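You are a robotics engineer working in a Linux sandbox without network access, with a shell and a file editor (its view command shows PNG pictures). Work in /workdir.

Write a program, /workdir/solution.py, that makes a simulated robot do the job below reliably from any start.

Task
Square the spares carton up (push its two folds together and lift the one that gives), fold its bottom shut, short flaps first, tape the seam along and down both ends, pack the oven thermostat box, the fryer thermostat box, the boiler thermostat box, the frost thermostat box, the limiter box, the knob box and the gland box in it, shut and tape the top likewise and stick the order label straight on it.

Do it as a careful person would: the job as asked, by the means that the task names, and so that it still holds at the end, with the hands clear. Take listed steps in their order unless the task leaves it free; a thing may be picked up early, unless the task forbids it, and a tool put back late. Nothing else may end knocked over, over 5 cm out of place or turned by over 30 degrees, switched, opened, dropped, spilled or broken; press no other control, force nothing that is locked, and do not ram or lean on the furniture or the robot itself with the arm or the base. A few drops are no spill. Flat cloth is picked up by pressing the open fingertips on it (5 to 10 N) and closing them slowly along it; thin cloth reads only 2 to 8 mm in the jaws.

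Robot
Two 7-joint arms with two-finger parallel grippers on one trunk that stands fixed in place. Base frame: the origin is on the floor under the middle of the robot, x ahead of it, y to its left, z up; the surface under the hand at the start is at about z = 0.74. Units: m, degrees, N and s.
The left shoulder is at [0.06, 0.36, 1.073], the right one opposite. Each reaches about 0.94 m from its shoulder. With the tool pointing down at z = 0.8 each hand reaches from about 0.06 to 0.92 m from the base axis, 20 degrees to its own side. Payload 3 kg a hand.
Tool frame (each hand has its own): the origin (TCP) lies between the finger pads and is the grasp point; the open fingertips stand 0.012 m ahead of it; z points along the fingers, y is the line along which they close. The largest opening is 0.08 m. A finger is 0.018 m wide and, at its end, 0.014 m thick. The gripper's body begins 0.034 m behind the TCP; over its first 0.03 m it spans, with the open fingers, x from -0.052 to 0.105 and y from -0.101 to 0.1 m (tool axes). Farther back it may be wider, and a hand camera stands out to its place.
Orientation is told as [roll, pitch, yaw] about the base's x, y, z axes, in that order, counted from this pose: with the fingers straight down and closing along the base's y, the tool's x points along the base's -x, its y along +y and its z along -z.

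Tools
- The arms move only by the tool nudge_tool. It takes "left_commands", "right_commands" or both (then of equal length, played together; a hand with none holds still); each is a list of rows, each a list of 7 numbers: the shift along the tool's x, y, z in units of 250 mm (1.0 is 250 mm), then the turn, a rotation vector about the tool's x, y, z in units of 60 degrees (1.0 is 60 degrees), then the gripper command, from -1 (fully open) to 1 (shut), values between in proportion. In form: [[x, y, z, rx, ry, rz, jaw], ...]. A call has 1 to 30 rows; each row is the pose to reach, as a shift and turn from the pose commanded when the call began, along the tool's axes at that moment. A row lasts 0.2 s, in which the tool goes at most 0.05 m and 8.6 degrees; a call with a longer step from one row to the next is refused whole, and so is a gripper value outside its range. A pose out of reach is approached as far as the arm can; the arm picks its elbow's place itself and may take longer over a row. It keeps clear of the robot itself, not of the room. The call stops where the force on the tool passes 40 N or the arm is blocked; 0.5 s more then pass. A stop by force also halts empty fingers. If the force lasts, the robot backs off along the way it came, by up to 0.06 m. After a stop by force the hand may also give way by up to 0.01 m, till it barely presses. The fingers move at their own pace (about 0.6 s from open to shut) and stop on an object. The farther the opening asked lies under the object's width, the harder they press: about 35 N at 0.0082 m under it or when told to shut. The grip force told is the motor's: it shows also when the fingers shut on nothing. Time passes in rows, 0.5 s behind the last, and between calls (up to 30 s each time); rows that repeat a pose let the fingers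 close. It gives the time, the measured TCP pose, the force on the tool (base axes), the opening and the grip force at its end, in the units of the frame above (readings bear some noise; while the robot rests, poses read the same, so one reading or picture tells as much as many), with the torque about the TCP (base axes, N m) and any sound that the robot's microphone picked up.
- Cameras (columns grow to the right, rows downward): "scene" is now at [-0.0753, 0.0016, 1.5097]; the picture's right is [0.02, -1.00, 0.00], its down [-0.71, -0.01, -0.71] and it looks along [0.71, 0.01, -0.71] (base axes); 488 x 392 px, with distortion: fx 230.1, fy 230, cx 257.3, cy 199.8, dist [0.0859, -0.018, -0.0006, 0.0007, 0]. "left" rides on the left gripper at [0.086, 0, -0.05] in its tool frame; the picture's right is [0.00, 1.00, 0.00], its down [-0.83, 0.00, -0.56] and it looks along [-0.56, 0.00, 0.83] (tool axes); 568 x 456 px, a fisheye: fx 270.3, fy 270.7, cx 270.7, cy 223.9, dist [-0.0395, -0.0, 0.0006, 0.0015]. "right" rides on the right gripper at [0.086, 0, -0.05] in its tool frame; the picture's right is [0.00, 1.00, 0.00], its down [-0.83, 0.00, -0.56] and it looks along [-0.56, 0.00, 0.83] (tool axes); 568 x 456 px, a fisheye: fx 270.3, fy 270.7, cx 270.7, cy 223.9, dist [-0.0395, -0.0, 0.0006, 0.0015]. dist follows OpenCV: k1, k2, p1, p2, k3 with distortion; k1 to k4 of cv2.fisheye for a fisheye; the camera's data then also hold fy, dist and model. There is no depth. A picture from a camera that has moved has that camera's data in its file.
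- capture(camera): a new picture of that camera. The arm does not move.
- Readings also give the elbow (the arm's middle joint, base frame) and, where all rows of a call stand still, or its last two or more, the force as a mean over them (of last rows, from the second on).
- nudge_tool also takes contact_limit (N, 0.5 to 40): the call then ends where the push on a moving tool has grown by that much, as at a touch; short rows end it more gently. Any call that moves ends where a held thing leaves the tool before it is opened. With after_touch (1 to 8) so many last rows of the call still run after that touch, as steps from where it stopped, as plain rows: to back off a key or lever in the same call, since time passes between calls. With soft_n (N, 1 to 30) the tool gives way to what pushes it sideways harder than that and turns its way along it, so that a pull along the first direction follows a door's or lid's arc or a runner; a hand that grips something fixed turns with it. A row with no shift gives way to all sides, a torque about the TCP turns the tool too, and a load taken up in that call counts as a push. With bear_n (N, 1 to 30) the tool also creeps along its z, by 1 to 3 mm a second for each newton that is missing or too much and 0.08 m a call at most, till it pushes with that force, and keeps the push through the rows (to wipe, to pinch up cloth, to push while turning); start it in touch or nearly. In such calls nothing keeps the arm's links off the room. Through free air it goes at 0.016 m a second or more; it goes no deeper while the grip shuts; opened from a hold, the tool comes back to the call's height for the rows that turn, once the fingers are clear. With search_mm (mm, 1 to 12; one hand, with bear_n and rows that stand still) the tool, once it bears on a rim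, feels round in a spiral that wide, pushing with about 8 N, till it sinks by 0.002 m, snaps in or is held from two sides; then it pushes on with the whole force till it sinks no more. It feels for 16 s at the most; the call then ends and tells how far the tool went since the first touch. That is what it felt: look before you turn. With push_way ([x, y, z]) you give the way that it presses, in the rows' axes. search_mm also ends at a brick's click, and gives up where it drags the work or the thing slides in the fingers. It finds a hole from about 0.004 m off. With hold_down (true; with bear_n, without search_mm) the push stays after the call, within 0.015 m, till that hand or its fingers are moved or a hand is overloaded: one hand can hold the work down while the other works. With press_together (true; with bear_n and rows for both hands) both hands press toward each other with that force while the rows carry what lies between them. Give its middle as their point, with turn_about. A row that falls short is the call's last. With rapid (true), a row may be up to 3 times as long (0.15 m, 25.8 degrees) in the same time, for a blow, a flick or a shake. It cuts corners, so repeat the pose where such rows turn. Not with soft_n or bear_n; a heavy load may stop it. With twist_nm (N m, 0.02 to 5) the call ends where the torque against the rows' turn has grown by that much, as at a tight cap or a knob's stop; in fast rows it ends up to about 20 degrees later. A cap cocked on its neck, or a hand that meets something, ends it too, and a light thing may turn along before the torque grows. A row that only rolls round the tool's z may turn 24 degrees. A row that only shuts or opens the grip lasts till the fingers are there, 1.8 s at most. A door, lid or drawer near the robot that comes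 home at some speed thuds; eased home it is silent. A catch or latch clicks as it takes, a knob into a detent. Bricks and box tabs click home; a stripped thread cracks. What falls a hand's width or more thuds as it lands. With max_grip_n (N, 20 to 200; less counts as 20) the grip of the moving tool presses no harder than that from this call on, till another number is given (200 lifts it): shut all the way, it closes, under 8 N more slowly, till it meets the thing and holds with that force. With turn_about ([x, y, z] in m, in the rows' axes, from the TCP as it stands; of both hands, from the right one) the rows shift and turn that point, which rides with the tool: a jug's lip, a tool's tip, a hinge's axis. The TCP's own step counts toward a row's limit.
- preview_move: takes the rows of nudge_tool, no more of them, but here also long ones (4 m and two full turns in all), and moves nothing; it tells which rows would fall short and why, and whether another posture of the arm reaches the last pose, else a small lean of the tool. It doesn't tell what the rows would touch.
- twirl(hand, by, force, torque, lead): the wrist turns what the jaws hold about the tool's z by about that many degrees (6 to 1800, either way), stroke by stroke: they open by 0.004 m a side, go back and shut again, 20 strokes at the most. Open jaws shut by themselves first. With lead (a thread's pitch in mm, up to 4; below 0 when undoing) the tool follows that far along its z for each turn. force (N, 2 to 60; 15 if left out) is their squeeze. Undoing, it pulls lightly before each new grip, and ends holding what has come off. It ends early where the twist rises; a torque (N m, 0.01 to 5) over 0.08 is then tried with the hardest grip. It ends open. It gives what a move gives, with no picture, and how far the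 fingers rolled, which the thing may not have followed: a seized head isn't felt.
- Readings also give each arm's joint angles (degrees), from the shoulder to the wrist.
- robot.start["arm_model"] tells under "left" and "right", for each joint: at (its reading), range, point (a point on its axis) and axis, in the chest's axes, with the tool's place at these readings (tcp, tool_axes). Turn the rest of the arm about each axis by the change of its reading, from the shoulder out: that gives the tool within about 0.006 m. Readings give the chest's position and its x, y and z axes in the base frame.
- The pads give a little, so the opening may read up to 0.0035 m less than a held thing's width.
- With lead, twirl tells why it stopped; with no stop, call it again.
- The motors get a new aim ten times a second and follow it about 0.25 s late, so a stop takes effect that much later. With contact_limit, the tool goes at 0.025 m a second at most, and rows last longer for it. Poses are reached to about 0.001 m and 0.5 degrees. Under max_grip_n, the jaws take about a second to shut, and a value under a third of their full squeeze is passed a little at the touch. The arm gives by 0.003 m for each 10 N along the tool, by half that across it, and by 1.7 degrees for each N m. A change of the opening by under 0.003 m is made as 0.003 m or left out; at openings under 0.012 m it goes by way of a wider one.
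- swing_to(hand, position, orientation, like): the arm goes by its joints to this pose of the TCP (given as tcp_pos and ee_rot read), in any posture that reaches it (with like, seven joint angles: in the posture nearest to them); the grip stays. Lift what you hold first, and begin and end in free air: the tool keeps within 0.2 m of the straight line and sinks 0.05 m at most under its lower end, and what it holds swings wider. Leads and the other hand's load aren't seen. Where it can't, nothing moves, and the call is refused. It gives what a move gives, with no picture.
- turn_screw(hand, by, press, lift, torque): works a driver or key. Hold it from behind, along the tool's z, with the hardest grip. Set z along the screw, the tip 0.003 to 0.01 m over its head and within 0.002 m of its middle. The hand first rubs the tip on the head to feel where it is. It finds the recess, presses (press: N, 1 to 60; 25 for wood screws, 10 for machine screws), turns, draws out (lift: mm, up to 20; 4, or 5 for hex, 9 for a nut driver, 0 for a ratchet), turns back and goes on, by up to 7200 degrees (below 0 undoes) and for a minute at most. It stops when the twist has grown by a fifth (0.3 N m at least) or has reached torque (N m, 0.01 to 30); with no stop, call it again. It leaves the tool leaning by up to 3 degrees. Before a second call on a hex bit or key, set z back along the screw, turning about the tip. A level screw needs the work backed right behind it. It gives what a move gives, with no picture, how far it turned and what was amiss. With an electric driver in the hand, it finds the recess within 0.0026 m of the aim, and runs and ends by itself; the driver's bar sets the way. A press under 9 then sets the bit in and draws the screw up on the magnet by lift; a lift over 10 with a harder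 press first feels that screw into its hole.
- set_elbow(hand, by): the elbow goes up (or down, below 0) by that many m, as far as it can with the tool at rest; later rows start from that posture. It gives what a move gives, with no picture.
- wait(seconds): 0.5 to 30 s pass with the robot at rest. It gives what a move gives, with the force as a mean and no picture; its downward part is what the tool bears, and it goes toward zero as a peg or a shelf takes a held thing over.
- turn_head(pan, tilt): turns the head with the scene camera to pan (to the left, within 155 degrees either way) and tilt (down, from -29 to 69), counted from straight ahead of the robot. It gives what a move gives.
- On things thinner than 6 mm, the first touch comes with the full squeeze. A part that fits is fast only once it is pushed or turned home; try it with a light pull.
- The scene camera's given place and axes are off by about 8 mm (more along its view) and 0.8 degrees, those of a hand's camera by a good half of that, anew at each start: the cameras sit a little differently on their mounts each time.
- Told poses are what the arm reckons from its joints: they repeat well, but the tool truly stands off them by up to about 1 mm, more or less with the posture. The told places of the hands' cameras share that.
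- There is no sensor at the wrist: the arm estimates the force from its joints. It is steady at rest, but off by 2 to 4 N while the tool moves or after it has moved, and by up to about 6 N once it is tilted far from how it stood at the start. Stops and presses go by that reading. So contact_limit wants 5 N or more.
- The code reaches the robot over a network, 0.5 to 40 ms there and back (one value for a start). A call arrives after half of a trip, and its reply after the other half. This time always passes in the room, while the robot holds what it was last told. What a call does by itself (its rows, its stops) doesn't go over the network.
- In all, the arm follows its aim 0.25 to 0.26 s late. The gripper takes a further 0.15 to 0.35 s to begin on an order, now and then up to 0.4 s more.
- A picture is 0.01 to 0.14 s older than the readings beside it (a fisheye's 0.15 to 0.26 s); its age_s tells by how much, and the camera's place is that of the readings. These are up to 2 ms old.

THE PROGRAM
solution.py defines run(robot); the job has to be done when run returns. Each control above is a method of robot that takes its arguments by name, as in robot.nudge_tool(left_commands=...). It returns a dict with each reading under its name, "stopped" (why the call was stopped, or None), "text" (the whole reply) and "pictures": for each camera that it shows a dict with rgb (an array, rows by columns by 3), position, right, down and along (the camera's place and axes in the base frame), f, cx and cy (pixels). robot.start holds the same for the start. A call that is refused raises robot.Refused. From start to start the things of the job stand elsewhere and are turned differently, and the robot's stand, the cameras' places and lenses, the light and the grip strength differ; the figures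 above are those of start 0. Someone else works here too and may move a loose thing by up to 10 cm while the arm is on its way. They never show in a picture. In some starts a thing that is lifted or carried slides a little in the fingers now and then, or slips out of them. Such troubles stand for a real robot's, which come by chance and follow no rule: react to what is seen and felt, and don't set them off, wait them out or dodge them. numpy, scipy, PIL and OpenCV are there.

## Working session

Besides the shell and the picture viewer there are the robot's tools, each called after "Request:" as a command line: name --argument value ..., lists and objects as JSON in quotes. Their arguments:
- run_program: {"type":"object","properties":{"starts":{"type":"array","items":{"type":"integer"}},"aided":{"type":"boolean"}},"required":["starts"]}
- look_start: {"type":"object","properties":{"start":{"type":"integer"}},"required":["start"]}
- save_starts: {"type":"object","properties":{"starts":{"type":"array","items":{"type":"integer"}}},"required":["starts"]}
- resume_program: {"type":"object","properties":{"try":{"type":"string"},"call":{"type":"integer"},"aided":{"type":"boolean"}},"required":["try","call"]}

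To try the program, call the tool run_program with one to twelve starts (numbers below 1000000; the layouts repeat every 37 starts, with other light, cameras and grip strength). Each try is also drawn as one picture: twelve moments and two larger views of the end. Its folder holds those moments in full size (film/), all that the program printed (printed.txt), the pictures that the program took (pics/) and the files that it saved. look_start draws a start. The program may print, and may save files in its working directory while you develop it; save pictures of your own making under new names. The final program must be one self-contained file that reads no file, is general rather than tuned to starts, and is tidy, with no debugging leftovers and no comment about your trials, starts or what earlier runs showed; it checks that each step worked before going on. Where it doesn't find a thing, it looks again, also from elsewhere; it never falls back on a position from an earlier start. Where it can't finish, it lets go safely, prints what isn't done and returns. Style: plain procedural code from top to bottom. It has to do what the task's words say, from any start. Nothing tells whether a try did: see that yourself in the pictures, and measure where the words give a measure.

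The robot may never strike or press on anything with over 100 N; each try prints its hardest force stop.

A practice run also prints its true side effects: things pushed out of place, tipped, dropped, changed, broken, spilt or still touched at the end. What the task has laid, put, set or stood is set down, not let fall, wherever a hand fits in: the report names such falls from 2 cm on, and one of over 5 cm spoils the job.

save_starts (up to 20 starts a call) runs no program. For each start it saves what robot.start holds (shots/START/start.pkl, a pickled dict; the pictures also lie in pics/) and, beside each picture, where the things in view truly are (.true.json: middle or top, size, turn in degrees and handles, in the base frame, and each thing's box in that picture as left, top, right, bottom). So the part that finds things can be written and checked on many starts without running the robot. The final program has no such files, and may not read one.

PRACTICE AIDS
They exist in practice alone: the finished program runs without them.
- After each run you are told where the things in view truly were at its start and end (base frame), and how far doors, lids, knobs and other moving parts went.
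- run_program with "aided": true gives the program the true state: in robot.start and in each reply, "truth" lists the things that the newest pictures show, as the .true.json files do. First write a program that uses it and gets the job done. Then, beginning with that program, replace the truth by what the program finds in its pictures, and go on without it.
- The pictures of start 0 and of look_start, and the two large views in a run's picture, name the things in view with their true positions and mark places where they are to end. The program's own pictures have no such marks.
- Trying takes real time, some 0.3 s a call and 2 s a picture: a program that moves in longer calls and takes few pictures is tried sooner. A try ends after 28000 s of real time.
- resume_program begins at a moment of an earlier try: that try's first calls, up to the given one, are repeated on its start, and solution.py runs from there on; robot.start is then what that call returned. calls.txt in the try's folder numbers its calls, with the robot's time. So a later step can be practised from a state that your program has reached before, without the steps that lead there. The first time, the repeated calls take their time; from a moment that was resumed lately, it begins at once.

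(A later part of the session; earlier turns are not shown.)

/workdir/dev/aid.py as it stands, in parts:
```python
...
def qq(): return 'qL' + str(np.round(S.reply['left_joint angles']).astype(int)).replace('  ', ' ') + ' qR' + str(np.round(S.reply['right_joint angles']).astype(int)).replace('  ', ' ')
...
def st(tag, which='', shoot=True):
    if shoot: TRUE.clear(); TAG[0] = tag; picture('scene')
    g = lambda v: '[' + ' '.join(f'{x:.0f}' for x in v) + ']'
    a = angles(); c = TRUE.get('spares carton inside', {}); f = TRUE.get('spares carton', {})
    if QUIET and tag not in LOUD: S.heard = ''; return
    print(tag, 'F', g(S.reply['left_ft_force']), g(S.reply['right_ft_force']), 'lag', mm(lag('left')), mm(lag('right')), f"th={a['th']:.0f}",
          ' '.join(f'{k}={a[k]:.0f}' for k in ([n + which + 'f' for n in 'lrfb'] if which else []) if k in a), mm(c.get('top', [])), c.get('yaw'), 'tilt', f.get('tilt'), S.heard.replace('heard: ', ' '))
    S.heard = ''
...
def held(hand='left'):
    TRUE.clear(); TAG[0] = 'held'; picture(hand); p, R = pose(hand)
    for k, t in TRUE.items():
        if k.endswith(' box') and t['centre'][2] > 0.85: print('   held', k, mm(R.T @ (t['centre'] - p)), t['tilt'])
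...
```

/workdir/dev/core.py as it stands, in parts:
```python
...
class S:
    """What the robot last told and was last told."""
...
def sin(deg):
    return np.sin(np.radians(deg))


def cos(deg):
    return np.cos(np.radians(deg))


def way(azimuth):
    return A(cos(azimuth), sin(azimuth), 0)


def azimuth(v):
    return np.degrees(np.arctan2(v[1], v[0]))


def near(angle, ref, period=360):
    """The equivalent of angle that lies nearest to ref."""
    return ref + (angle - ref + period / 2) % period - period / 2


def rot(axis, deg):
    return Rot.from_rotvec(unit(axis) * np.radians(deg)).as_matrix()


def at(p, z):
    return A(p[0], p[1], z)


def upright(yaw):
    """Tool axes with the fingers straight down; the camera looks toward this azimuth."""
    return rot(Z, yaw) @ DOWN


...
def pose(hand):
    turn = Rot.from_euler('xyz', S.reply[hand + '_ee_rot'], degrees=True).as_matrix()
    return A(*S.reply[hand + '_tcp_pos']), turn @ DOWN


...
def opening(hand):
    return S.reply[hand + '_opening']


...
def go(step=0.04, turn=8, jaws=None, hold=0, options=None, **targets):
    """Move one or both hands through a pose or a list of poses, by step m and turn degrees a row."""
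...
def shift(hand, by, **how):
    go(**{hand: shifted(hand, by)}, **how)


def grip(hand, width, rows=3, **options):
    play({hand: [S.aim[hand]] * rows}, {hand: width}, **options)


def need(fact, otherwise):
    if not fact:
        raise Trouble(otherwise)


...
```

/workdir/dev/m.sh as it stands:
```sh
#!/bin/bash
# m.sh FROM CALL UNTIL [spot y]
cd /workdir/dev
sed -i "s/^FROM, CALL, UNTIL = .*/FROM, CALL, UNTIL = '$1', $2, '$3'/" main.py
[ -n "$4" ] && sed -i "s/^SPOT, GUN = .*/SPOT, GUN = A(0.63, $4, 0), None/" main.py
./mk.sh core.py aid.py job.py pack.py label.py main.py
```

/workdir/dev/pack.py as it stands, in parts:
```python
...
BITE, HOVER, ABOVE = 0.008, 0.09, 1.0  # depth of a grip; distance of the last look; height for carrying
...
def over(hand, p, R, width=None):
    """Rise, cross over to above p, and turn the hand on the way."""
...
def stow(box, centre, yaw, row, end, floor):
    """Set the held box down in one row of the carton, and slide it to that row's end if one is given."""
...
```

```bash
cd /workdir/dev; cat job.py
```

```text
# ---------------------------------------------------------------- the carton

LONG, WIDE, CARD, FLAP = 0.120, 0.085, 0.004, 0.085  # half the inside length and width; thickness; length of a flap
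BOTTOM_UP, TOP_UP = 0.929, 0.847  # height of the shut upper face, either way up


def inward(hand, line=Y):
    """The direction along line that leads from this hand's side to the middle."""
    return -SIDE[hand] * line * np.sign(line[1])


def stand_back(spot):
    """Both hands rise and go to the sides of the spot, looking at it."""
    def path(hand):
        p, R = S.aim[hand]
        rest = at(spot, 1.0) - 0.33 * inward(hand)
        high = max(p[2], 1.0)
        return [(at(p, high), R), (at(rest, high), leaning(inward(hand), 78)), (rest, leaning(inward(hand), 78))]
    both(path, jaw=0.08)
    for hand in SIDE:
        settle(hand)


def clasp(axis, most):
    """Close both hands in along the axis until they press firmly on what is between them."""
    for _ in range(int(most / 0.002)):
        if sum(lag(hand) @ inward(hand, axis) for hand in SIDE) > 0.008:
            return True
        both(lambda hand: shifted(hand, 0.002 * inward(hand, axis)), hold=1)
    return False


def carry(legs, step=0.012, turn=4):
    """Move both hands as one body; a leg is the place of their middle and their turn from now."""
    middle = (S.aim['left'][0] + S.aim['right'][0]) / 2
    both(lambda hand: [(p + T @ (S.aim[hand][0] - middle), T @ S.aim[hand][1]) for p, T in legs], step=step, turn=turn)


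def half_span(opened):
    """Half the distance between the two folds of a tube that is opened by this angle."""
    return np.sqrt(LONG ** 2 + WIDE ** 2 + 2 * LONG * WIDE * cos(opened))


def square_up(middle, yaw, spot):
    """Push the folds together, lift the right one, open the tube to its stop and stand it bottom up."""
    u = way(yaw)
    middle = middle - 0.018 * np.cross(Z, u)
    corner = at(middle, TABLE + CARD + 0.0005) + (LONG - WIDE) * u

    def edge(hand, point, lean):
        return touching(point, leaning(SIDE[hand] * u, lean) @ rot(Z, 180), -0.009)

    def lying(opened, rocked, push, leans, up=0.0):
        folds = {'left': corner + 2 * LONG * (Z * sin(rocked) - u * cos(rocked)),
                 'right': corner + 2 * WIDE * (u * cos(opened - rocked) + Z * sin(opened - rocked)) - 0.002 * Z}
        squeeze = push * unit(folds['right'] - folds['left'])
        return {hand: edge(hand, folds[hand] + SIDE[hand] * squeeze + up * Z, lean) for hand, lean in zip(SIDE, leans)}

    def hanging(opened, leans):
        height = TABLE + 0.02 + 2 * LONG * WIDE * sin(opened) / half_span(opened)
        return {hand: edge(hand, at(middle, height) - SIDE[hand] * half_span(opened) * u, lean) for hand, lean in zip(SIDE, leans)}

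    def at_folds(push, up):
        return lying(2, 0, push, (9, 6.5), up).get

    def through(*stages, step=0.008):
        both(lambda hand: [stage[hand] for stage in stages], step=step, turn=4, hold=1)
        st('open')  #DEV
        return sum(lag(hand) @ inward(hand, u) for hand in SIDE)

    both(at_folds(-0.015, 0.12), jaw=0.03)
    for hand in SIDE:
        settle(hand)
    both(at_folds(-0.008, 0.015), step=0.02)
    both(at_folds(-0.008, 0), step=0.004, hold=1)
    need(through(lying(2, 0, 0.004, (9, 6.5)), step=0.003) > 0.003, 'the fingertips missed the folds')
    through(lying(6.5, 0, 0.004, (9, 6.5)), lying(6.5, 0, 0.008, (9, 6.5)), lying(8, 0, 0.011, (9, 7)), step=0.002)
    strain = through(lying(13, 0, 0.009, (9, 9)), lying(20, 0, 0.007, (9, 11)), lying(32, 2, 0.004, (11, 11)), step=0.005)
    print(strain)  #DEV
    if strain > 0.015:
        through(lying(20, 0, -0.001, (9, 11)), lying(2, 0, 0.001, (9, 6.5)))
        raise Trouble('the fold did not give')
    through(lying(40, 10, 0.003, (15, 11)), lying(50, 17, 0.002, (22, 15)), hanging(62, (30, 22)))
    elbows_up()
    through(hanging(76, (38, 30)), hanging(90, (45, 38)))
    elbows_up()
    through(hanging(105, (52, 46)), hanging(120, (58, 53)), hanging(135, (64, 60)))
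    elbows_up()
    need(clasp(u, 0.02), 'the carton did not open between the hands')
    st('clasp')  #DEV
    held, over = (S.aim['left'][0] + S.aim['right'][0]) / 2, at(spot, 0.98) - 0.02 * X
    carry([(at(held, 0.95), np.eye(3)), (over, rot(Z, -90 - yaw))])
    carry([(over, rot(Y, roll)) for roll in (30, 60, 90)])
    st('rolled')  #DEV
    rolled = dict(S.aim)
    squeeze = half_span(135) - ((rolled['left'][0] + rolled['left'][1] @ A(-0.009, 0, 0.012)) - (rolled['right'][0] + rolled['right'][1] @ A(-0.009, 0, 0.012)))[1] / 2

    def standing(hand, opened, seam, z, push):
        fold = LONG * way(seam) - WIDE * way(seam + opened - 180)
        R = rot(Z, (seam - 45) * (0.8 if hand == 'left' else -0.2)) @ rolled[hand][1]
        return touching(at(spot, z) + SIDE[hand] * (fold - push * unit(fold)), R, -0.009)

    both(lambda hand: [standing(hand, 135, seam, z, squeeze) for seam, z in ((45, 0.96), (56, 0.94), (68, 0.92))], step=0.01, turn=4)
    both(lambda hand: standing(hand, 135, 68, 0.897, squeeze), step=0.005)
    st('down'); print(squeeze)  #DEV
    both(lambda hand: [standing(hand, opened, seam, 0.897, 0) for opened, seam in ((125, 75), (112, 84), (100, 90), (75, 90))], step=0.008)
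    st('eased', 't')  #DEV
    both(lambda hand: standing(hand, 65, 90, 0.897, -0.03), step=0.012)


def on_flap(hinge, inn, angle, radius):
    """A point on the outer face of a flap that is folded in by angle."""
    return hinge + radius * (inn * sin(angle) + Z * cos(angle)) + CARD * (Z * sin(angle) - inn * cos(angle))


def crease_shorts(centre, yaw, top):
    """Fold both short flaps in with spread fingertips, which also squares the loose tube."""
    def fingers(hand, angle, back=0.0):
        inn = inward(hand, way(yaw))
        hinge = at(centre, top - 0.0065) - (LONG + back) * inn
        return touching(on_flap(hinge, inn, angle, 0.03), leaning(inn, 72), -0.009)

    both(lambda hand: fingers(hand, 0, 0.06), jaw=0.06)
    both(lambda hand: [fingers(hand, angle) for angle in (0, 20, 40, 60, 80, 105)], step=0.006, hold=1)
    st('creased', 'b')  #DEV
    both(lambda hand: [fingers(hand, 70), fingers(hand, 35), fingers(hand, 35, 0.06)], step=0.012)


def crease_long(centre, yaw, top, far, start):
    """One finger of each hand holds a short flap down while the other draws a long flap over it and presses it flat."""
    across = np.cross(inward('right', way(yaw)), Z) * (-1 if far else 1)

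    def fingers(hand, deep, angle, roll, width, back=0.0, up=0.0):
        inn = inward(hand, way(yaw))
        R = rot(np.cross(Z, across), roll) @ leaning(inn, 72)
        hinge = at(centre, top - 0.0065 + up) - (LONG + back) * inn + (deep - WIDE) * across
        return touching(on_flap(hinge, inn, angle, 0.028), R, -0.009, -np.sign(R[2, 1]) * (width / 2 + 0.014))

    both(lambda hand: fingers(hand, 0.072, start, 17, 0.08, 0.06), jaw=0.08)
    both(lambda hand: [fingers(hand, 0.072, angle, 17, 0.08) for angle in np.linspace(start, 108, 6)], step=0.006, hold=1)
    st('held', 'bt'[top < 0.9])  #DEV

    def curl(hands, keys, counts):
        rows = np.vstack([np.linspace(a, b, count + 1)[1:] for a, b, count in zip(keys, keys[1:], counts)])
        play({hand: [fingers(hand, *row) for row in rows] for hand in hands}, dict.fromkeys(hands, rows[:, 3]))
        st('curled', 'bt'[top < 0.9])  #DEV

    pinched, slid_out = (0.072, 96, 64, 0.016), (0.112, 108, 25, 0.045)
    curl(SIDE, [(0.072, 108, 17, 0.08), (0.072, 102, 56, 0.072), pinched], (9, 14))
    for hand in SIDE:
        curl([hand], [pinched, (0.074, 84, 60, 0.022), (0.09, 84, 44, 0.029), (0.112, 84, 25, 0.045), slid_out], (2, 3, 4, 3))
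    curl(SIDE, [slid_out, (0.112, 100, 2, 0.045), (0.112, 100, 2, 0.045)], (6, 1))
    both(lambda hand: [fingers(hand, 0.112, 90, 2, 0.045, 0, 0.075), fingers(hand, 0.112, 90, 2, 0.045, 0.07, 0.075)], step=0.012)
    st('trapped', 'bt'[top < 0.9])  #DEV


def quarter_turn(centre, yaw, top, spot):
    """Two fingertips push the walls near opposite corners until the carton has turned left by a quarter."""
    askew = near(yaw, 0, 90)
    deep, broad = (WIDE, LONG) if abs(sin(yaw)) > 0.7 else (LONG, WIDE)

    def finger(hand, share, gap=0.0, back=0.0):
        arm = rot(Z, askew + share * (90 - askew)) @ A(deep + CARD + gap, broad - 0.014 + back, 0)
        point = at(centre + share * (spot - centre) + SIDE[hand] * arm, top - 0.012)
        return touching(point, leaning(inward(hand, way(90 + askew * (1 - share))), 68), 0.009, 0.014)

    both(lambda hand: [finger(hand, 0, 0.012, 0.07), finger(hand, 0, 0.012)], jaw=0)
    both(lambda hand: [finger(hand, share) for share in np.linspace(0, 1, 19)], step=0.012, hold=1)
    both(lambda hand: finger(hand, 1, 0.06), step=0.02)
    st('turned', 'bt'[top < 0.9])  #DEV


def hold_shut(centre, yaw, top):
    """The left hand closes down on both long flaps, near the robot's end."""
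    along = way(near(yaw, 0, 180))
    R = upright(azimuth(along))

    def tent(angle):
        return at(centre - 0.095 * along, top + 0.0095 + 0.072 * cos(angle) + CARD * sin(angle)), R

    angles = np.arange(45, 97, 3)
    gaps = np.minimum(0.08, 2 * (WIDE - 0.072 * sin(np.minimum(angles + 3, 90)) + CARD * cos(np.minimum(angles + 3, 90))))
    go(left=[(at(S.aim['left'][0], top + 0.14), S.aim['left'][1]), (tent(0)[0] + 0.04 * Z, R)], jaws={'left': 0.08})
    settle('left')
    go(left=tent(42), step=0.012)
    play({'left': [tent(angle) for angle in angles]}, {'left': gaps})
    st('tent', 'bt'[top < 0.9])  #DEV


# ---------------------------------------------------------------- the tape gun

ROLLER, ROLLER_R = A(-0.182, -0.035, 0), 0.0125  # the roller's middle in the tool frame, and its radius


def take_gun(place, yaw):
    R = upright(yaw)
    go(right=[(at(S.aim['right'][0], 1.02), S.aim['right'][1]), (at(place, 1.0), R)], jaws={'right': 0.06})
    settle('right')
    go(right=(at(place, 0.81), R))
    go(right=(at(place, 0.769), R), step=0.012, hold=1)
    grip('right', 0, 4, max_grip_n=200)
    need(0.017 < opening('right') < 0.026, 'the tape gun was not in the jaws')
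    go(right=(at(place, 0.95), R), step=0.02)


def put_gun_back(place, yaw):
    R = upright(yaw)
    go(right=[(at(S.aim['right'][0], 1.1) - 0.15 * Y, S.aim['right'][1]), (at(place, 1.0), R), (at(place, 0.79), R)])
    go(right=(at(place, 0.7695) - 0.002 * way(yaw), R), step=0.005, hold=1)
    grip('right', 0.06)
    shift('right', 0.2 * Z)


def tape(centre, yaw, top):
    """Run the gun up the far end, along the seam and down the near end, and cut the tape there."""
    along = way(near(yaw, 0, 180))
    end, leftward = LONG + CARD, np.cross(Z, along)

    def gun(x, z, slope, sag=0.0):
        R = rot(leftward, -slope) @ np.column_stack([Z, along, leftward])
        return at(centre + x * along, top + z) - R @ ROLLER, R @ rot(Z, -sag)

    start = gun(end + 0.03, 0.09, 3)
    go(right=[(at(S.aim['right'][0], start[0][2]), upright(0)), (start[0] - 0.12 * leftward, start[1]), start])
    settle('right')
    go(right=gun(end + 0.03, -0.054, 3), step=0.02)
    go(right=gun(end + ROLLER_R - 0.02, -0.054, 3), step=0.003, hold=2)
    st('far'); print(opening('right'))  #DEV
    go(right=gun(end + ROLLER_R - 0.02, 0.0145, 3), step=0.005, hold=1)
    go(right=[gun(end - 0.01, 0.008, 10), gun(end - 0.07, 0.008, 10)], step=0.005, hold=1)
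    st('begun', 'bt'[top < 0.9]); print(opening('right'))  #DEV

    R = leaning(-leftward, 58)
    press = touching(at(centre - 0.035 * along + 0.056 * leftward, top), R, -0.009)[0]
    shift('left', 0.04 * Z, step=0.01)
    go(left=[(at(centre - 0.115 * along + 0.17 * leftward, top + 0.1), S.aim['left'][1]), (press + 0.05 * Z, R)], jaws={'left': 0.08})
    go(left=(press - 0.0065 * Z, R), step=0.008, hold=1)

    go(right=gun(0.008 - end, 0.008, 10), step=0.012, hold=1)
    st('top')  #DEV
    go(right=[gun(-end - 0.005, 0.0155, 10), gun(-end - 0.022, 0.0135, 10)], step=0.012)
    sag = 0
    for slope, z in ((50, 0.0095), (80, 0.005), (101, 0.0015)):
        go(right=gun(-end - 0.025, z, slope, sag), hold=1)
        sag = max(0, (opening('right') - 0.0218) / 0.0003)
    touch = 0.006 - end - ROLLER_R
    go(right=[gun(-end - 0.025, -0.0065, 101, sag), gun(touch, -0.0065, 101, sag)], step=0.004, hold=1)
    go(right=gun(touch, -0.054, 101, sag), step=0.005, hold=1)
    st('near'); print(opening('right'), sag)  #DEV
    S.heard = ''
    go(right=[gun(touch, -0.054, slope) for slope in (80, 60, 50, 42)] + [gun(touch - 0.002, -0.054, 36)], step=0.005, turn=4, hold=2)
    need('snap' in S.heard, 'the tape was not cut')
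    go(right=gun(-end - 0.06, -0.054, 36), step=0.008)
    shift('left', 0.05 * Z, step=0.01)
    st('taped', 'bt'[top < 0.9])  #DEV


def flip(centre, yaw, spot):
    """Press the long walls between both hands and turn the carton over."""
    line, wall = way(near(yaw, 0, 180) + 90), WIDE + CARD

    def hands(hand, middle, across, turned, half):
        inn, dip = inward(hand, across), -12 * cos(turned)
        R = rot(across, turned - 180) @ leaning(inn, 90 - dip)
        return middle - (half + 0.012 * cos(dip) + 0.009 * abs(sin(dip))) * inn, R

    low, over, high, down = at(centre, 0.86), at(centre, 0.96), at(spot, 0.96), at(spot, 0.811)
    both(lambda hand: [hands(hand, at(centre, 1.0), line, turned, 0.23) for turned in (180, 90, 0)], jaw=0.07)
    both(lambda hand: [hands(hand, over, line, 0, wall + 0.012), hands(hand, low, line, 0, wall + 0.012)], step=0.02)
    both(lambda hand: hands(hand, low, line, 0, wall - 0.002), step=0.004, hold=1)
    need(clasp(line, 0.012), 'the carton was not between the hands')
    half = (S.aim['left'][0] - S.aim['right'][0]) @ line / 2 - 0.012 * cos(12) - 0.009 * sin(12) - 0.002
    st('clasp'); print(half)  #DEV
    both(lambda hand: [hands(hand, low, line, 0, half), hands(hand, over, line, 0, half), hands(hand, high, Y, 0, half)], step=0.012)
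    st('lifted')  #DEV
    both(lambda hand: [hands(hand, high, Y, turned, half) for turned in range(5, 181, 5)], step=0.012, hold=1)
    st('over')  #DEV
    both(lambda hand: hands(hand, down + 0.015 * Z, Y, 180, half), step=0.012)
    both(lambda hand: hands(hand, down, Y, 180, half), step=0.004, hold=1)
    st('down')  #DEV
    both(lambda hand: hands(hand, down, Y, 180, wall + 0.008), step=0.004)
    both(lambda hand: hands(hand, at(spot, 0.87), Y, 180, wall + 0.05), step=0.02)
    st('flipped', 't')  #DEV


def splay(centre, yaw):
    """Bend both long top flaps outward, so that they lead the hand in."""
    def fingers(hand, out, z):
        inn = inward(hand, way(yaw + 90))
        return at(centre - out * inn, z), upright(azimuth(inn))

    both(lambda hand: [fingers(hand, 0.2, 1.0), fingers(hand, 0.064, 0.98), fingers(hand, 0.064, 0.917)], jaw=0.06)
    both(lambda hand: fingers(hand, WIDE + 0.023, 0.917), step=0.006, hold=1)
    st('splayed', 't')  #DEV
    both(lambda hand: [fingers(hand, 0.075, 0.917), fingers(hand, 0.075, 0.98), fingers(hand, 0.2, 1.0)], step=0.02)
    st('splayed', 't')  #DEV
```

```bash
cd /workdir/dev; cat pack.py; cat aid.py; cat label.py; cat main.py
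```

```text
# ---------------------------------------------------------------- the boxes

BOXES = {'oven thermostat': (0.052, 0.074, 0.040), 'fryer thermostat': (0.052, 0.074, 0.040),
         'boiler thermostat': (0.052, 0.074, 0.040), 'frost thermostat': (0.052, 0.074, 0.040),
         'limiter': (0.046, 0.060, 0.036), 'knob': (0.048, 0.050, 0.042), 'gland': (0.046, 0.060, 0.030)}
BITE, HOVER, ABOVE = 0.008, 0.09, 1.0  # depth of a grip; distance of the last look; height for carrying
Block = namedtuple('Block', 'centre yaw size')  # stands on the table; size[0] lies along yaw
Grasp = namedtuple('Grasp', 'hand turn lean skew spare offset')


def hand_points(width):
    """Points on the outside of a hand, in its tool frame."""
    fingers = [(x, side * (width / 2 + y), z) for x in (-0.009, 0.009) for side in (-1, 1)
               for y, z in ((0, 0.012), (0.014, 0.012), (0.015, -0.01), (0.022, -0.03))]
    palm = [(side * x, y, z) for side in (-1, 1) for x, z in ((0.022, -0.034), (0.032, -0.1)) for y in np.linspace(-0.1, 0.1, 9)]
    fittings = [(x, y, z) for x in (-0.052, 0.07, 0.108) for y in (-0.02, 0.02) for z in (-0.046, -0.088)]
    wrist = [(0.055 * cos(a), 0.055 * sin(a), z) for a in range(0, 360, 45) for z in (-0.12, -0.2)]
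    return np.array(fingers + palm + fittings + wrist)


def clearance(points, blocks):
    """The least gap between these points and the table or the blocks."""
    gaps = [points[:, 2].min() - TABLE]
    for block in blocks:
        local = np.abs((points - at(block.centre, TABLE)) @ rot(Z, block.yaw))
        gaps.append((local - A(0.5, 0.5, 1) * block.size).max(axis=1).min())
    return min(gaps)


def span(box, grasp):
    """How wide a box is between the jaws."""
    return box.size[0 if grasp.turn % 180 else 1] / cos(grasp.skew) + 0.018 * abs(sin(grasp.skew))


def grasp_pose(box, grasp):
    """The pose and the opening with which the hand comes to a box."""
    yaw = box.yaw + grasp.turn + grasp.skew
    R = rot(way(yaw - 90), grasp.lean) @ upright(yaw)
    depth = BITE + 0.002 * (grasp.lean != 0)
    return at(box.centre, TABLE + box.size[2] - depth) - grasp.offset * way(yaw), R, min(0.08, span(box, grasp) + grasp.spare)


def can_grasp(box, grasp, blocks):
    p, R, width = grasp_pose(box, grasp)
    side = SIDE[grasp.hand]
    arm = p - A(0.06, 0.36 * side, 1.073)
    if not -228 < side * split(grasp.hand, R)[1] < 95 or np.linalg.norm(arm - 0.22 * R[:, 2]) > 0.84:
        return False
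    points = np.vstack([hand_points(width) - back * Z for back in (0, 0.03, 0.06, HOVER)]) @ R.T + p
    farther = p + 0.005 * unit(at(arm, 0))
    return clearance(points, blocks) > grasp.spare / 5 and all(posture(grasp.hand, farther + up * Z, R) is not None for up in (0, 0.1))


def packing_grasps(box):
    """Upright grasps across the narrow side, off its middle by as much as the hand needs in the carton."""
    turns = sorted((-90, 90), key=lambda turn: abs(near(box.yaw + turn, -60) + 60))
    return [Grasp('left', turn, 0, 0, spare, box.size[1] / 2 - 0.023) for spare in (0.018, 0.01) for turn in turns]


def any_grasps(box):
    """Every way to pick a box up, the surest first."""
    grasps = [Grasp(hand, turn, lean, skew, spare, 0) for hand in SIDE for turn in (-90, 90, 0, 180)
              for lean in (0, 15, -15, 28, -28, 33, -45, 45, -56, 56) for skew in (0, 12, -12, 24, -24) for spare in (0.018, 0.008)
              if hand == 'left' or box.centre[1] < 0.1]
    tight = {g: min(g.spare, 0.08 - span(box, g)) for g in grasps}
    return sorted((g for g in grasps if tight[g] > 0.005),
                  key=lambda g: abs(g.lean) + 1.5 * abs(g.skew) + 70 * (g.hand == 'right') + 4000 * (0.018 - tight[g]))


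def first_grasp(box, grasps, blocks):
    return next((grasp for grasp in grasps if can_grasp(box, grasp, blocks)), None)


def packing_carton(spot):
    return Block(spot, 0, (2 * WIDE + 0.04, 2 * LONG + 0.02, 0.195))


def plan_move(box, others, obstacles, barred, spot):
    """A grasp and a free place from which the box can be packed, or None. Barred are discs to stay out of."""
    grid = [A(x, y, 0) for x in np.arange(0.52, 0.81, 0.02) for y in np.arange(0.2, 0.57, 0.02)]

    def room(p):
        return min([0.12] + [np.linalg.norm(p - other.centre) for other in others] + [np.linalg.norm(p - q) - r + 0.12 for q, r in barred])

    places = sorted((p for p in grid if room(p) > 0.09), key=lambda p: 0.01 * np.linalg.norm(p - A(0.62, 0.42, 0)) - room(p))
    for grasp in islice((g for g in any_grasps(box) if can_grasp(box, g, others + obstacles)), 6):
        for p, facing in product(places, (-90, -60, -30, 0, -120, -150, 180, 30, 60)):
            moved = Block(p, facing - grasp.turn, box.size)
            if can_grasp(moved, grasp._replace(skew=0), others + obstacles) and first_grasp(moved, packing_grasps(moved), others + [packing_carton(spot)]):
                return grasp, moved
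    return None


def over(hand, p, R, width=None):
    """Rise, cross over to above p, and turn the hand on the way."""
    here, turned = S.aim[hand]
    shoulder = A(0.06, 0.36 * SIDE[hand], 0)

    def drawn_in(q):
        arm = at(q, 0) - shoulder
        return at(shoulder + arm * min(1, 0.74 / np.linalg.norm(arm)), ABOVE)

    legs = [(at(here, max(here[2], 0.88)), turned), (drawn_in(here), turned), (drawn_in(p), R)]
    go(**{hand: legs}, jaws={hand: width} if width else None)
    settle(hand)


def holds(hand, width):
    return width - 0.006 < opening(hand) < width + 0.016


def pick(boxes, name, grasp):
    """Come up to a box, look once more and take it."""
    hand, box = grasp.hand, boxes[name]
    p, R, width = grasp_pose(box, grasp)
    over(hand, p - HOVER * R[:, 2], R, width)
    go(**{hand: (p - HOVER * R[:, 2], R)}, step=0.03, hold=1)
    seen = boxes[name] = see_box(name, box, hand)
    need(np.linalg.norm(seen.centre - box.centre) < 0.015 and abs(near(seen.yaw - box.yaw, 0)) < 12 and seen.size == box.size,
         f'the {name} box is not where it was')
    p, R, width = grasp_pose(seen, grasp)
    go(**{hand: [(p - 0.035 * R[:, 2], R), (p, R)]}, step=0.012, hold=1)
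    grip(hand, 0, 2, max_grip_n=20)
    print('   gripped', name, opening(hand), S.reply[hand + '_finger_force'], qq(), S.reply['clock'])  #DEV
    need(holds(hand, box.size[0 if grasp.turn % 180 else 1]), f'the {name} box is not in the jaws')
    shift(hand, 0.06 * Z, step=0.015)


def move_box(boxes, name, grasp, place):
    """Put a box down in another place on the table."""
    pick(boxes, name, grasp)
    hand, (p, R, width) = grasp.hand, grasp_pose(place, grasp._replace(skew=0))
    over(hand, p, R)
    go(**{hand: (p + 0.025 * Z, R)}, step=0.03)
    go(**{hand: (p, R)}, step=0.006, hold=1)
    st('placed')  #DEV
    grip(hand, width)
    shift(hand, 0.06 * Z, step=0.015)
    boxes[name] = place


def stow(box, centre, yaw, row, end, floor):
    """Set the held box down in one row of the carton, and slide it to that row's end if one is given."""
    along = way(near(yaw, 90, 180))
    across = row * np.cross(along, Z)
    R = upright(azimuth(across))

    def inside(s, z, tilt=0):
        return at(centre + 0.028 * across + end * s * along, z), rot(np.cross(Z, along), end * tilt) @ R

    low = floor + box.size[2] - BITE
    over('left', *inside(0, ABOVE))
    held()  #DEV
    go(left=[inside(0, ABOVE), inside(0, 0.88), inside(0.017, low + 0.035)], step=0.02)
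    go(left=inside(0.017, low), step=0.006, hold=1)
    st('set'); print(opening('left'), qq())  #DEV
    grip('left', box.size[0] + 0.012)
    if end:
        go(left=inside(0.014, low + 0.032), step=0.012)
        go(left=inside(-0.032, low + 0.034, 17), step=0.012, turn=4, jaws={'left': 0})
        go(left=[inside(-0.032, low + 0.002, 17), inside(0, 0.779)], step=0.006, turn=4)
        st('pushed')  #DEV
        play({'left': [inside(0, 0.779)] * 8}, {'left': np.linspace(0.014, 0.08, 8)})
        go(left=inside(0.042, 0.779), step=0.006, hold=1)
        st('pushed')  #DEV
        go(left=inside(0.034, 0.785), jaws={'left': 0.06})
    shift('left', (ABOVE - S.aim['left'][0][2]) * Z, step=0.03)


def clear_away(boxes, obstacles, barred, spot):
    """Move the boxes that stand in the way or out of an upright hand's reach."""
    for _ in range(4):
        for name in sorted(boxes, key=lambda name: np.linalg.norm(boxes[name].centre - spot)):
            box = boxes[name]
            if any(np.linalg.norm(box.centre - q) < r - 0.02 for q, r in barred) or not first_grasp(box, packing_grasps(box), [packing_carton(spot)]):
                plan = plan_move(box, [boxes[other] for other in boxes if other != name], obstacles, barred, spot)
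                print('   move', name, plan and (tuple(plan[0]), mm(plan[1].centre), plan[1].yaw))  #DEV
                if plan:
                    try:
                        move_box(boxes, name, *plan)
                    except Trouble as trouble:
                        print(trouble, S.reply['clock'], mm(pose(plan[0].hand)[0]))
                        grip(plan[0].hand, 0.08)
                        boxes[name] = see_box(name, box, plan[0].hand)


def pack(boxes, spot):
    """The thermostats go into the corners, the limiter and the knob between them, the gland on the limiter."""
    slots = [(1, -1, 0.748), (1, 1, 0.748), (-1, -1, 0.748), (-1, 1, 0.748), (1, 0, 0.744), (-1, 0, 0.744), (1, 0, 0.780)]
    for name, slot in zip(BOXES, slots):
        for _ in range(6):
            box, others = boxes[name], [boxes[other] for other in boxes if other != name]
            grasp = first_grasp(box, packing_grasps(box), others + [packing_carton(spot)])
            try:
                if grasp:
                    pick(boxes, name, grasp)
                    stow(box, *see_carton(TOP_UP), *slot)
                    del boxes[name]
                    print('   packed', name, S.robot.n); show_boxes()  #DEV
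                    break
                plan = plan_move(box, others, [packing_carton(spot)], [(spot, 0.265)], spot)
                need(plan, f'the {name} box cannot be reached')
                print('   move', name, plan[0])  #DEV
                move_box(boxes, name, *plan)
            except Trouble as trouble:
                print(trouble, S.reply['clock'], mm(pose('left')[0]))
                need(opening('left') < 0.02 or S.jaw['left'] > 0, 'still held')
                grip('left', 0.08)
                boxes[name] = see_box(name, box, 'left')
        need(name not in boxes, f'the {name} box could not be picked up')

import pickle
LOG, TRUE, TAG, QUIET, LOUD = [], {}, [''], False, ('end',)
def record(camera, reply):
    t = reply.get('truth') or []
    if isinstance(t, dict): t = t.get('things', t)
    TRUE.update({x['name']: x for x in t})
    LOG.append({'cam': camera, 'tag': TAG[0], 'pic': reply['pictures'][camera], 'truth': t, 'pose': {h: pose(h) for h in SIDE}, 'open': {h: opening(h) for h in SIDE}})
def dump(): pickle.dump(LOG, open('log.pkl', 'wb'))
def mm(v): return '[' + ' '.join(f'{1000 * x:.0f}' for x in v) + ']'
def qq(): return 'qL' + str(np.round(S.reply['left_joint angles']).astype(int)).replace('  ', ' ') + ' qR' + str(np.round(S.reply['right_joint angles']).astype(int)).replace('  ', ' ')
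def angles():
    a = {''.join(w[0] for w in n[14:].split()): t['now'] for n, t in TRUE.items() if n.startswith('spares carton') and 'now' in t}
    a['th'] = a.get('lw') or a.get('rw') or 180 - a.get('bw', 180)
    return a
def st(tag, which='', shoot=True):
    if shoot: TRUE.clear(); TAG[0] = tag; picture('scene')
    g = lambda v: '[' + ' '.join(f'{x:.0f}' for x in v) + ']'
    a = angles(); c = TRUE.get('spares carton inside', {}); f = TRUE.get('spares carton', {})
    if QUIET and tag not in LOUD: S.heard = ''; return
    print(tag, 'F', g(S.reply['left_ft_force']), g(S.reply['right_ft_force']), 'lag', mm(lag('left')), mm(lag('right')), f"th={a['th']:.0f}",
          ' '.join(f'{k}={a[k]:.0f}' for k in ([n + which + 'f' for n in 'lrfb'] if which else []) if k in a), mm(c.get('top', [])), c.get('yaw'), 'tilt', f.get('tilt'), S.heard.replace('heard: ', ' '))
    S.heard = ''
def true_flat():
    c = TRUE['spares carton inside']; u = way(c['yaw'])
    return at(A(*c['top']) + 0.045 * np.cross(Z, u) + 0.085 * u, 0), c['yaw']
def true_carton():
    th = angles()['th'] or 90
    if 'spares carton inside' in TRUE:
        c = TRUE['spares carton inside']; up = 1 if c['top'][2] > 0.85 else -1; u = way(c['yaw']); n = up * np.cross(Z, u)
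        return at(A(*c['top']) - 0.085 * n + 0.085 * (cos(th) * u + sin(th) * n), 0), c['yaw'], th
    c = TRUE['spares carton']; up = 1 if c['centre'][2] > 0.84 else -1; u = way(c['yaw']); n = up * np.cross(Z, u)
    return at(A(*c['centre']) + 0.002 * n + 0.085 * (cos(th) * u + sin(th) * n), 0), c['yaw'], th
def see_carton(top):
    TRUE.clear(); TAG[0] = 'look'; picture('scene')
    for cam in SIDE:
        if 'spares carton inside' not in TRUE and 'spares carton' not in TRUE: picture(cam)
    c, yaw, th = true_carton(); print('   carton', mm(c), yaw, th); return c, yaw
def see_gun():
    t = TRUE.get('red tape gun')
    if not t: picture('right'); t = TRUE['red tape gun']
    return at(A(*t['centre']) + rot(Z, t['yaw']) @ A(-0.042, -0.017, 0), 0), t['yaw']
class Count:
    def __init__(s, robot, n): s.r, s.n = robot, n
    def __getattr__(s, k):
        v = getattr(s.r, k)
        if k in ('start', 'Refused'): return v
        def f(**a):
            out = v(**a); s.n += 1; return out
        return f
def true_box(name):
    t = TRUE[name + ' box']
    if t['tilt'] > 3: print('   TILTED', name, t)
    return Block(at(t['centre'], 0), t['yaw'], BOXES[name])
def see_box(name, box, hand):
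    TRUE.clear(); TAG[0] = 'box ' + name; picture(hand)
    if name + ' box' not in TRUE: print('   not in hand picture'); picture('scene')
    b = true_box(name); b = b._replace(yaw=near(b.yaw, box.yaw, 180))
    if np.linalg.norm(b.centre - box.centre) > 0.003: print('   MOVED', name, mm(b.centre - box.centre), round(b.yaw - box.yaw))
    return b
def show_boxes():
    TRUE.clear(); TAG[0] = 'inside'; picture('left')
    print('  ', ' '.join(f"{k[:3]}{mm(t['centre'])}{near(t['yaw'], 90, 180):.0f}/{t['tilt']}" for k, t in TRUE.items() if k.endswith(' box') and np.linalg.norm(at(t['centre'], 0) - SPOT) < 0.14))
def held(hand='left'):
    TRUE.clear(); TAG[0] = 'held'; picture(hand); p, R = pose(hand)
    for k, t in TRUE.items():
        if k.endswith(' box') and t['centre'][2] > 0.85: print('   held', k, mm(R.T @ (t['centre'] - p)), t['tilt'])
def see_label():
    TRUE.clear(); TAG[0] = 'label'; picture('scene')
    if 'order label' not in TRUE: picture('right')
    t = TRUE['order label']; return at(t['centre'], 0), near(t['yaw'] + 90, 0, 180)
def lb(tag):
    TRUE.clear(); TAG[0] = 'label ' + tag; picture('scene'); picture('left'); t = TRUE.get('order label', {}); g = lambda v: '[' + ' '.join(f'{x:.0f}' for x in v) + ']'
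    if QUIET and tag not in LOUD: S.heard = ''; return
    print(tag, 'F', g(S.reply['left_ft_force']), g(S.reply['right_ft_force']), 'lag', mm(lag('left')), mm(lag('right')), opening('right'), mm(t.get('centre', [])), t.get('yaw'), t.get('tilt'), t.get('foot_top_z'), S.heard); S.heard = ''


# ---------------------------------------------------------------- the label

LABEL_Z, LABEL_GRIP = 0.815, A(-0.052, -0.030, 0)  # its height on the feeder; where it is pinched, from its middle


def sideways(heading, dip):
    """Tool axes of a hand that points along heading, dip degrees down, and closes from above and below."""
    z, x = way(heading) * cos(dip) - Z * sin(dip), way(heading + 90)
    return np.column_stack([x, np.cross(z, x), z])


def take_label(centre, heading):
    """Pinch the corner that stands out from the feeder and peel the label off."""
    R, p = sideways(heading + 75, 33), at(centre, LABEL_Z + 0.005) + rot(Z, heading) @ LABEL_GRIP
    before = p - 0.04 * way(heading + 75)
    go(right=[(at(S.aim['right'][0], 1.02), S.aim['right'][1]), (at(before, 1.0), R)], jaws={'right': 0.03})
    settle('right')
    go(right=(before, R), step=0.03)
    go(right=(p, R), step=0.01, hold=1)
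    lb('in')  #DEV
    grip('right', 0, 3, max_grip_n=20)
    lb('shut')  #DEV
    go(right=[(p + 0.035 * Z, R), (p + 0.105 * Z + 0.02 * way(heading), R), (p + 0.145 * Z + 0.02 * way(heading), R)], step=0.005)
    lb('up')  #DEV


def stick_label(centre, yaw, top):
    """Lay the label on the right flap, hold its far half down, let go of it and wipe it flat."""
    heading = near(yaw, 0, 180)
    frame, R = rot(Z, heading), sideways(heading + 75, 0)

    def on_top(x, y, z):
        return at(centre, top) + frame @ A(x, y - 0.044, z)

    def pinch(z, back=0.0):
        return on_top(*LABEL_GRIP[:2], z) - back * R[:, 2], R

    go(right=[(at(S.aim['right'][0], 1.0), S.aim['right'][1]), pinch(1.0 - top, 0.12)])
    settle('right')
    go(right=pinch(0.08), step=0.03)
    lb('over')  #DEV
    go(right=pinch(0.022), step=0.005, hold=1)
    lb('laid')  #DEV
    P = leaning(-frame[:, 1], 25)
    go(left=[(at(S.aim['left'][0], 1.0), S.aim['left'][1]), touching(on_top(0.025, 0.01, 0.1), P, -0.009)], jaws={'left': 0})
    settle('left')
    go(left=touching(on_top(0.025, 0.01, 0.02), P, -0.009), step=0.02)
    go(left=touching(on_top(0.025, 0.01, -0.003), P, -0.009), step=0.005, hold=1)
    lb('pressed')  #DEV
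    go(right=pinch(0.028), jaws={'right': 0.02}, hold=3)
    lb('open')  #DEV
    go(right=pinch(0.03, 0.036), step=0.004)
    lb('out')  #DEV
    go(right=[pinch(0.06, 0.06), pinch(0.16, 0.16)], step=0.03)
    for y in (0.01, -0.012, 0.03, -0.028):
        go(left=[touching(on_top(x, y, z), P, -0.009) for x, z in ((0.025, 0.012), (0.025, -0.003), (-0.05, -0.003), (0.05, -0.003), (0.05, 0.012))], step=0.008)
        lb('wiped')  #DEV

FROM, CALL, UNTIL = 'square', 17, 'end'
SPOT, GUN = A(0.63, -0.032, 0), None
def run(robot):
    global SPOT, GUN
    robot = Count(robot, CALL); begin(robot); on = [False]
    def stage(name):
        if name == FROM: on[0] = True
        if on[0]: print('==', name, 'call', robot.n, 't', S.reply['clock'])
        if name == UNTIL: on[0] = False
        return on[0]
    def all_boxes():
        TRUE.clear(); picture('scene'); picture('left'); picture('right'); return {k: true_box(k) for k in BOXES}
    try:
        if stage('start'):
            go(left=(A(0.45, 0.45, 1.1), DOWN), right=(A(0.45, -0.45, 1.1), DOWN)); boxes = all_boxes()
            middle, yaw = true_flat(); GUN = see_gun(); SPOT = A(0.63, max(np.clip(middle[1] - 0.03, -0.08, 0.08), GUN[0][1] + 0.31), 0); print(SPOT, GUN)
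            clear_away(boxes, [Block(middle, yaw, (0.41, 0.275, 0.016))], [(SPOT, 0.265), (middle - 0.205 * way(yaw), 0.09)], SPOT)
            go(left=(A(0.45, 0.45, 1.1), DOWN), right=(A(0.45, -0.45, 1.1), DOWN))
        if stage('square'):
            picture('scene'); square_up(*true_flat(), SPOT); stand_back(SPOT)
        if stage('shorts'):
            crease_shorts(*see_carton(BOTTOM_UP), BOTTOM_UP); stand_back(SPOT)
        if stage('trap'):
            crease_long(*see_carton(BOTTOM_UP), BOTTOM_UP, False, 40); stand_back(SPOT)
            crease_long(*see_carton(BOTTOM_UP), BOTTOM_UP, True, 70); stand_back(SPOT)
        if stage('turn1'):
            quarter_turn(*see_carton(BOTTOM_UP), BOTTOM_UP, SPOT); stand_back(SPOT)
        if stage('tape1'):
            c = see_carton(BOTTOM_UP); GUN = see_gun(); take_gun(*GUN); hold_shut(*c, BOTTOM_UP); tape(*c, BOTTOM_UP); put_gun_back(*GUN); stand_back(SPOT)
        if stage('flip'):
            flip(*see_carton(BOTTOM_UP), SPOT); stand_back(SPOT)
        if stage('splay'):
            splay(*see_carton(TOP_UP)); stand_back(SPOT)
        if stage('turn2'):
            quarter_turn(*see_carton(TOP_UP), TOP_UP, SPOT); stand_back(SPOT)
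        if stage('pack'):
            pack(all_boxes(), SPOT); stand_back(SPOT)
        if stage('trap2'):
            crease_long(*see_carton(TOP_UP), TOP_UP, False, 0); stand_back(SPOT)
            crease_long(*see_carton(TOP_UP), TOP_UP, True, 70); stand_back(SPOT)
        if stage('turn3'):
            quarter_turn(*see_carton(TOP_UP), TOP_UP, SPOT); stand_back(SPOT)
        if stage('tape2'):
            c = see_carton(TOP_UP); GUN = see_gun(); take_gun(*GUN); hold_shut(*c, TOP_UP); tape(*c, TOP_UP); put_gun_back(*GUN); stand_back(SPOT)
        if stage('label'):
            take_label(*see_label()); stick_label(*see_carton(TOP_UP), TOP_UP); stand_back(SPOT); lb('done'); picture('right')
        stage('end')
    except Trouble as e: print('TROUBLE', e, qq()); st('end', 'b')
    finally: dump()
```

```bash
cd /workdir/dev; python - <<'E'
import re
s=open('pack.py').read()
a=s.index('def stow('); b=s.index('def clear_away')
s=s[:a]+'''def stow(box, centre, yaw, row, tilt, floor):
    """Set the held box down in one row of the carton; a tilted hand reaches farther toward the right end."""
    along = way(near(yaw, -90, 180))
    across = row * np.cross(Z, along)
    R = rot(np.cross(along, Z), tilt) @ upright(azimuth(across))
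    width, _, height = box.size
    middle, end = (0.028, 0.041) if tilt else (0, -0.017)

    def inside(s, z):
        return at(centre + 0.028 * across + s * along, z), R

    low = floor + width / 2 * sin(tilt) + (height - BITE) * cos(tilt)
    over('left', *inside(middle, ABOVE))
    held()  #DEV
    go(left=[inside(middle, ABOVE), inside(middle, low + 0.06), inside(end, low + 0.014)], step=0.02)
    lower('left', 0.017)
    st('set'); print(opening('left'), pose('left')[0][2] - low, S.reply['stopped'], qq())  #DEV
    grip('left', width + 0.01)
    shift('left', -0.012 * R[:, 2], step=0.004, jaws={'left': width + (0.024 if tilt else 0.01)})
    shift('left', -0.018 * R[:, 2], step=0.006)
    go(left=[inside(middle, low + 0.06), inside(middle, ABOVE)], step=0.03)


'''+s[b:]
s=s.replace('''    """The thermostats go into the corners, the limiter and the knob between them, the gland on the limiter."""
    slots = [(1, -1, 0.748), (1, 1, 0.748), (-1, -1, 0.748), (-1, 1, 0.748), (1, 0, 0.744), (-1, 0, 0.744), (1, 0, 0.780)]''','''    """The four thermostats go on the floor in two rows, the three small boxes on top of them."""
    slots = [(1, 25, 0.747), (-1, 25, 0.747), (1, 0, 0.748), (-1, 0, 0.748), (1, 25, 0.788), (-1, 0, 0.788), (1, 0, 0.788)]''')
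s=s.replace('''def move_box(''','''def lower(hand, most):
    """Go down until what is held touches."""
    try:
        shift(hand, -most * Z, step=0.002, options={'contact_limit': 8})
    except Trouble:
        need(opening(hand) > 0.03, 'the box slipped out')


def move_box(''')
open('pack.py','w').write(s)
E
./m.sh pack 166 trap2 -0.032
```

```text
(no output)
```

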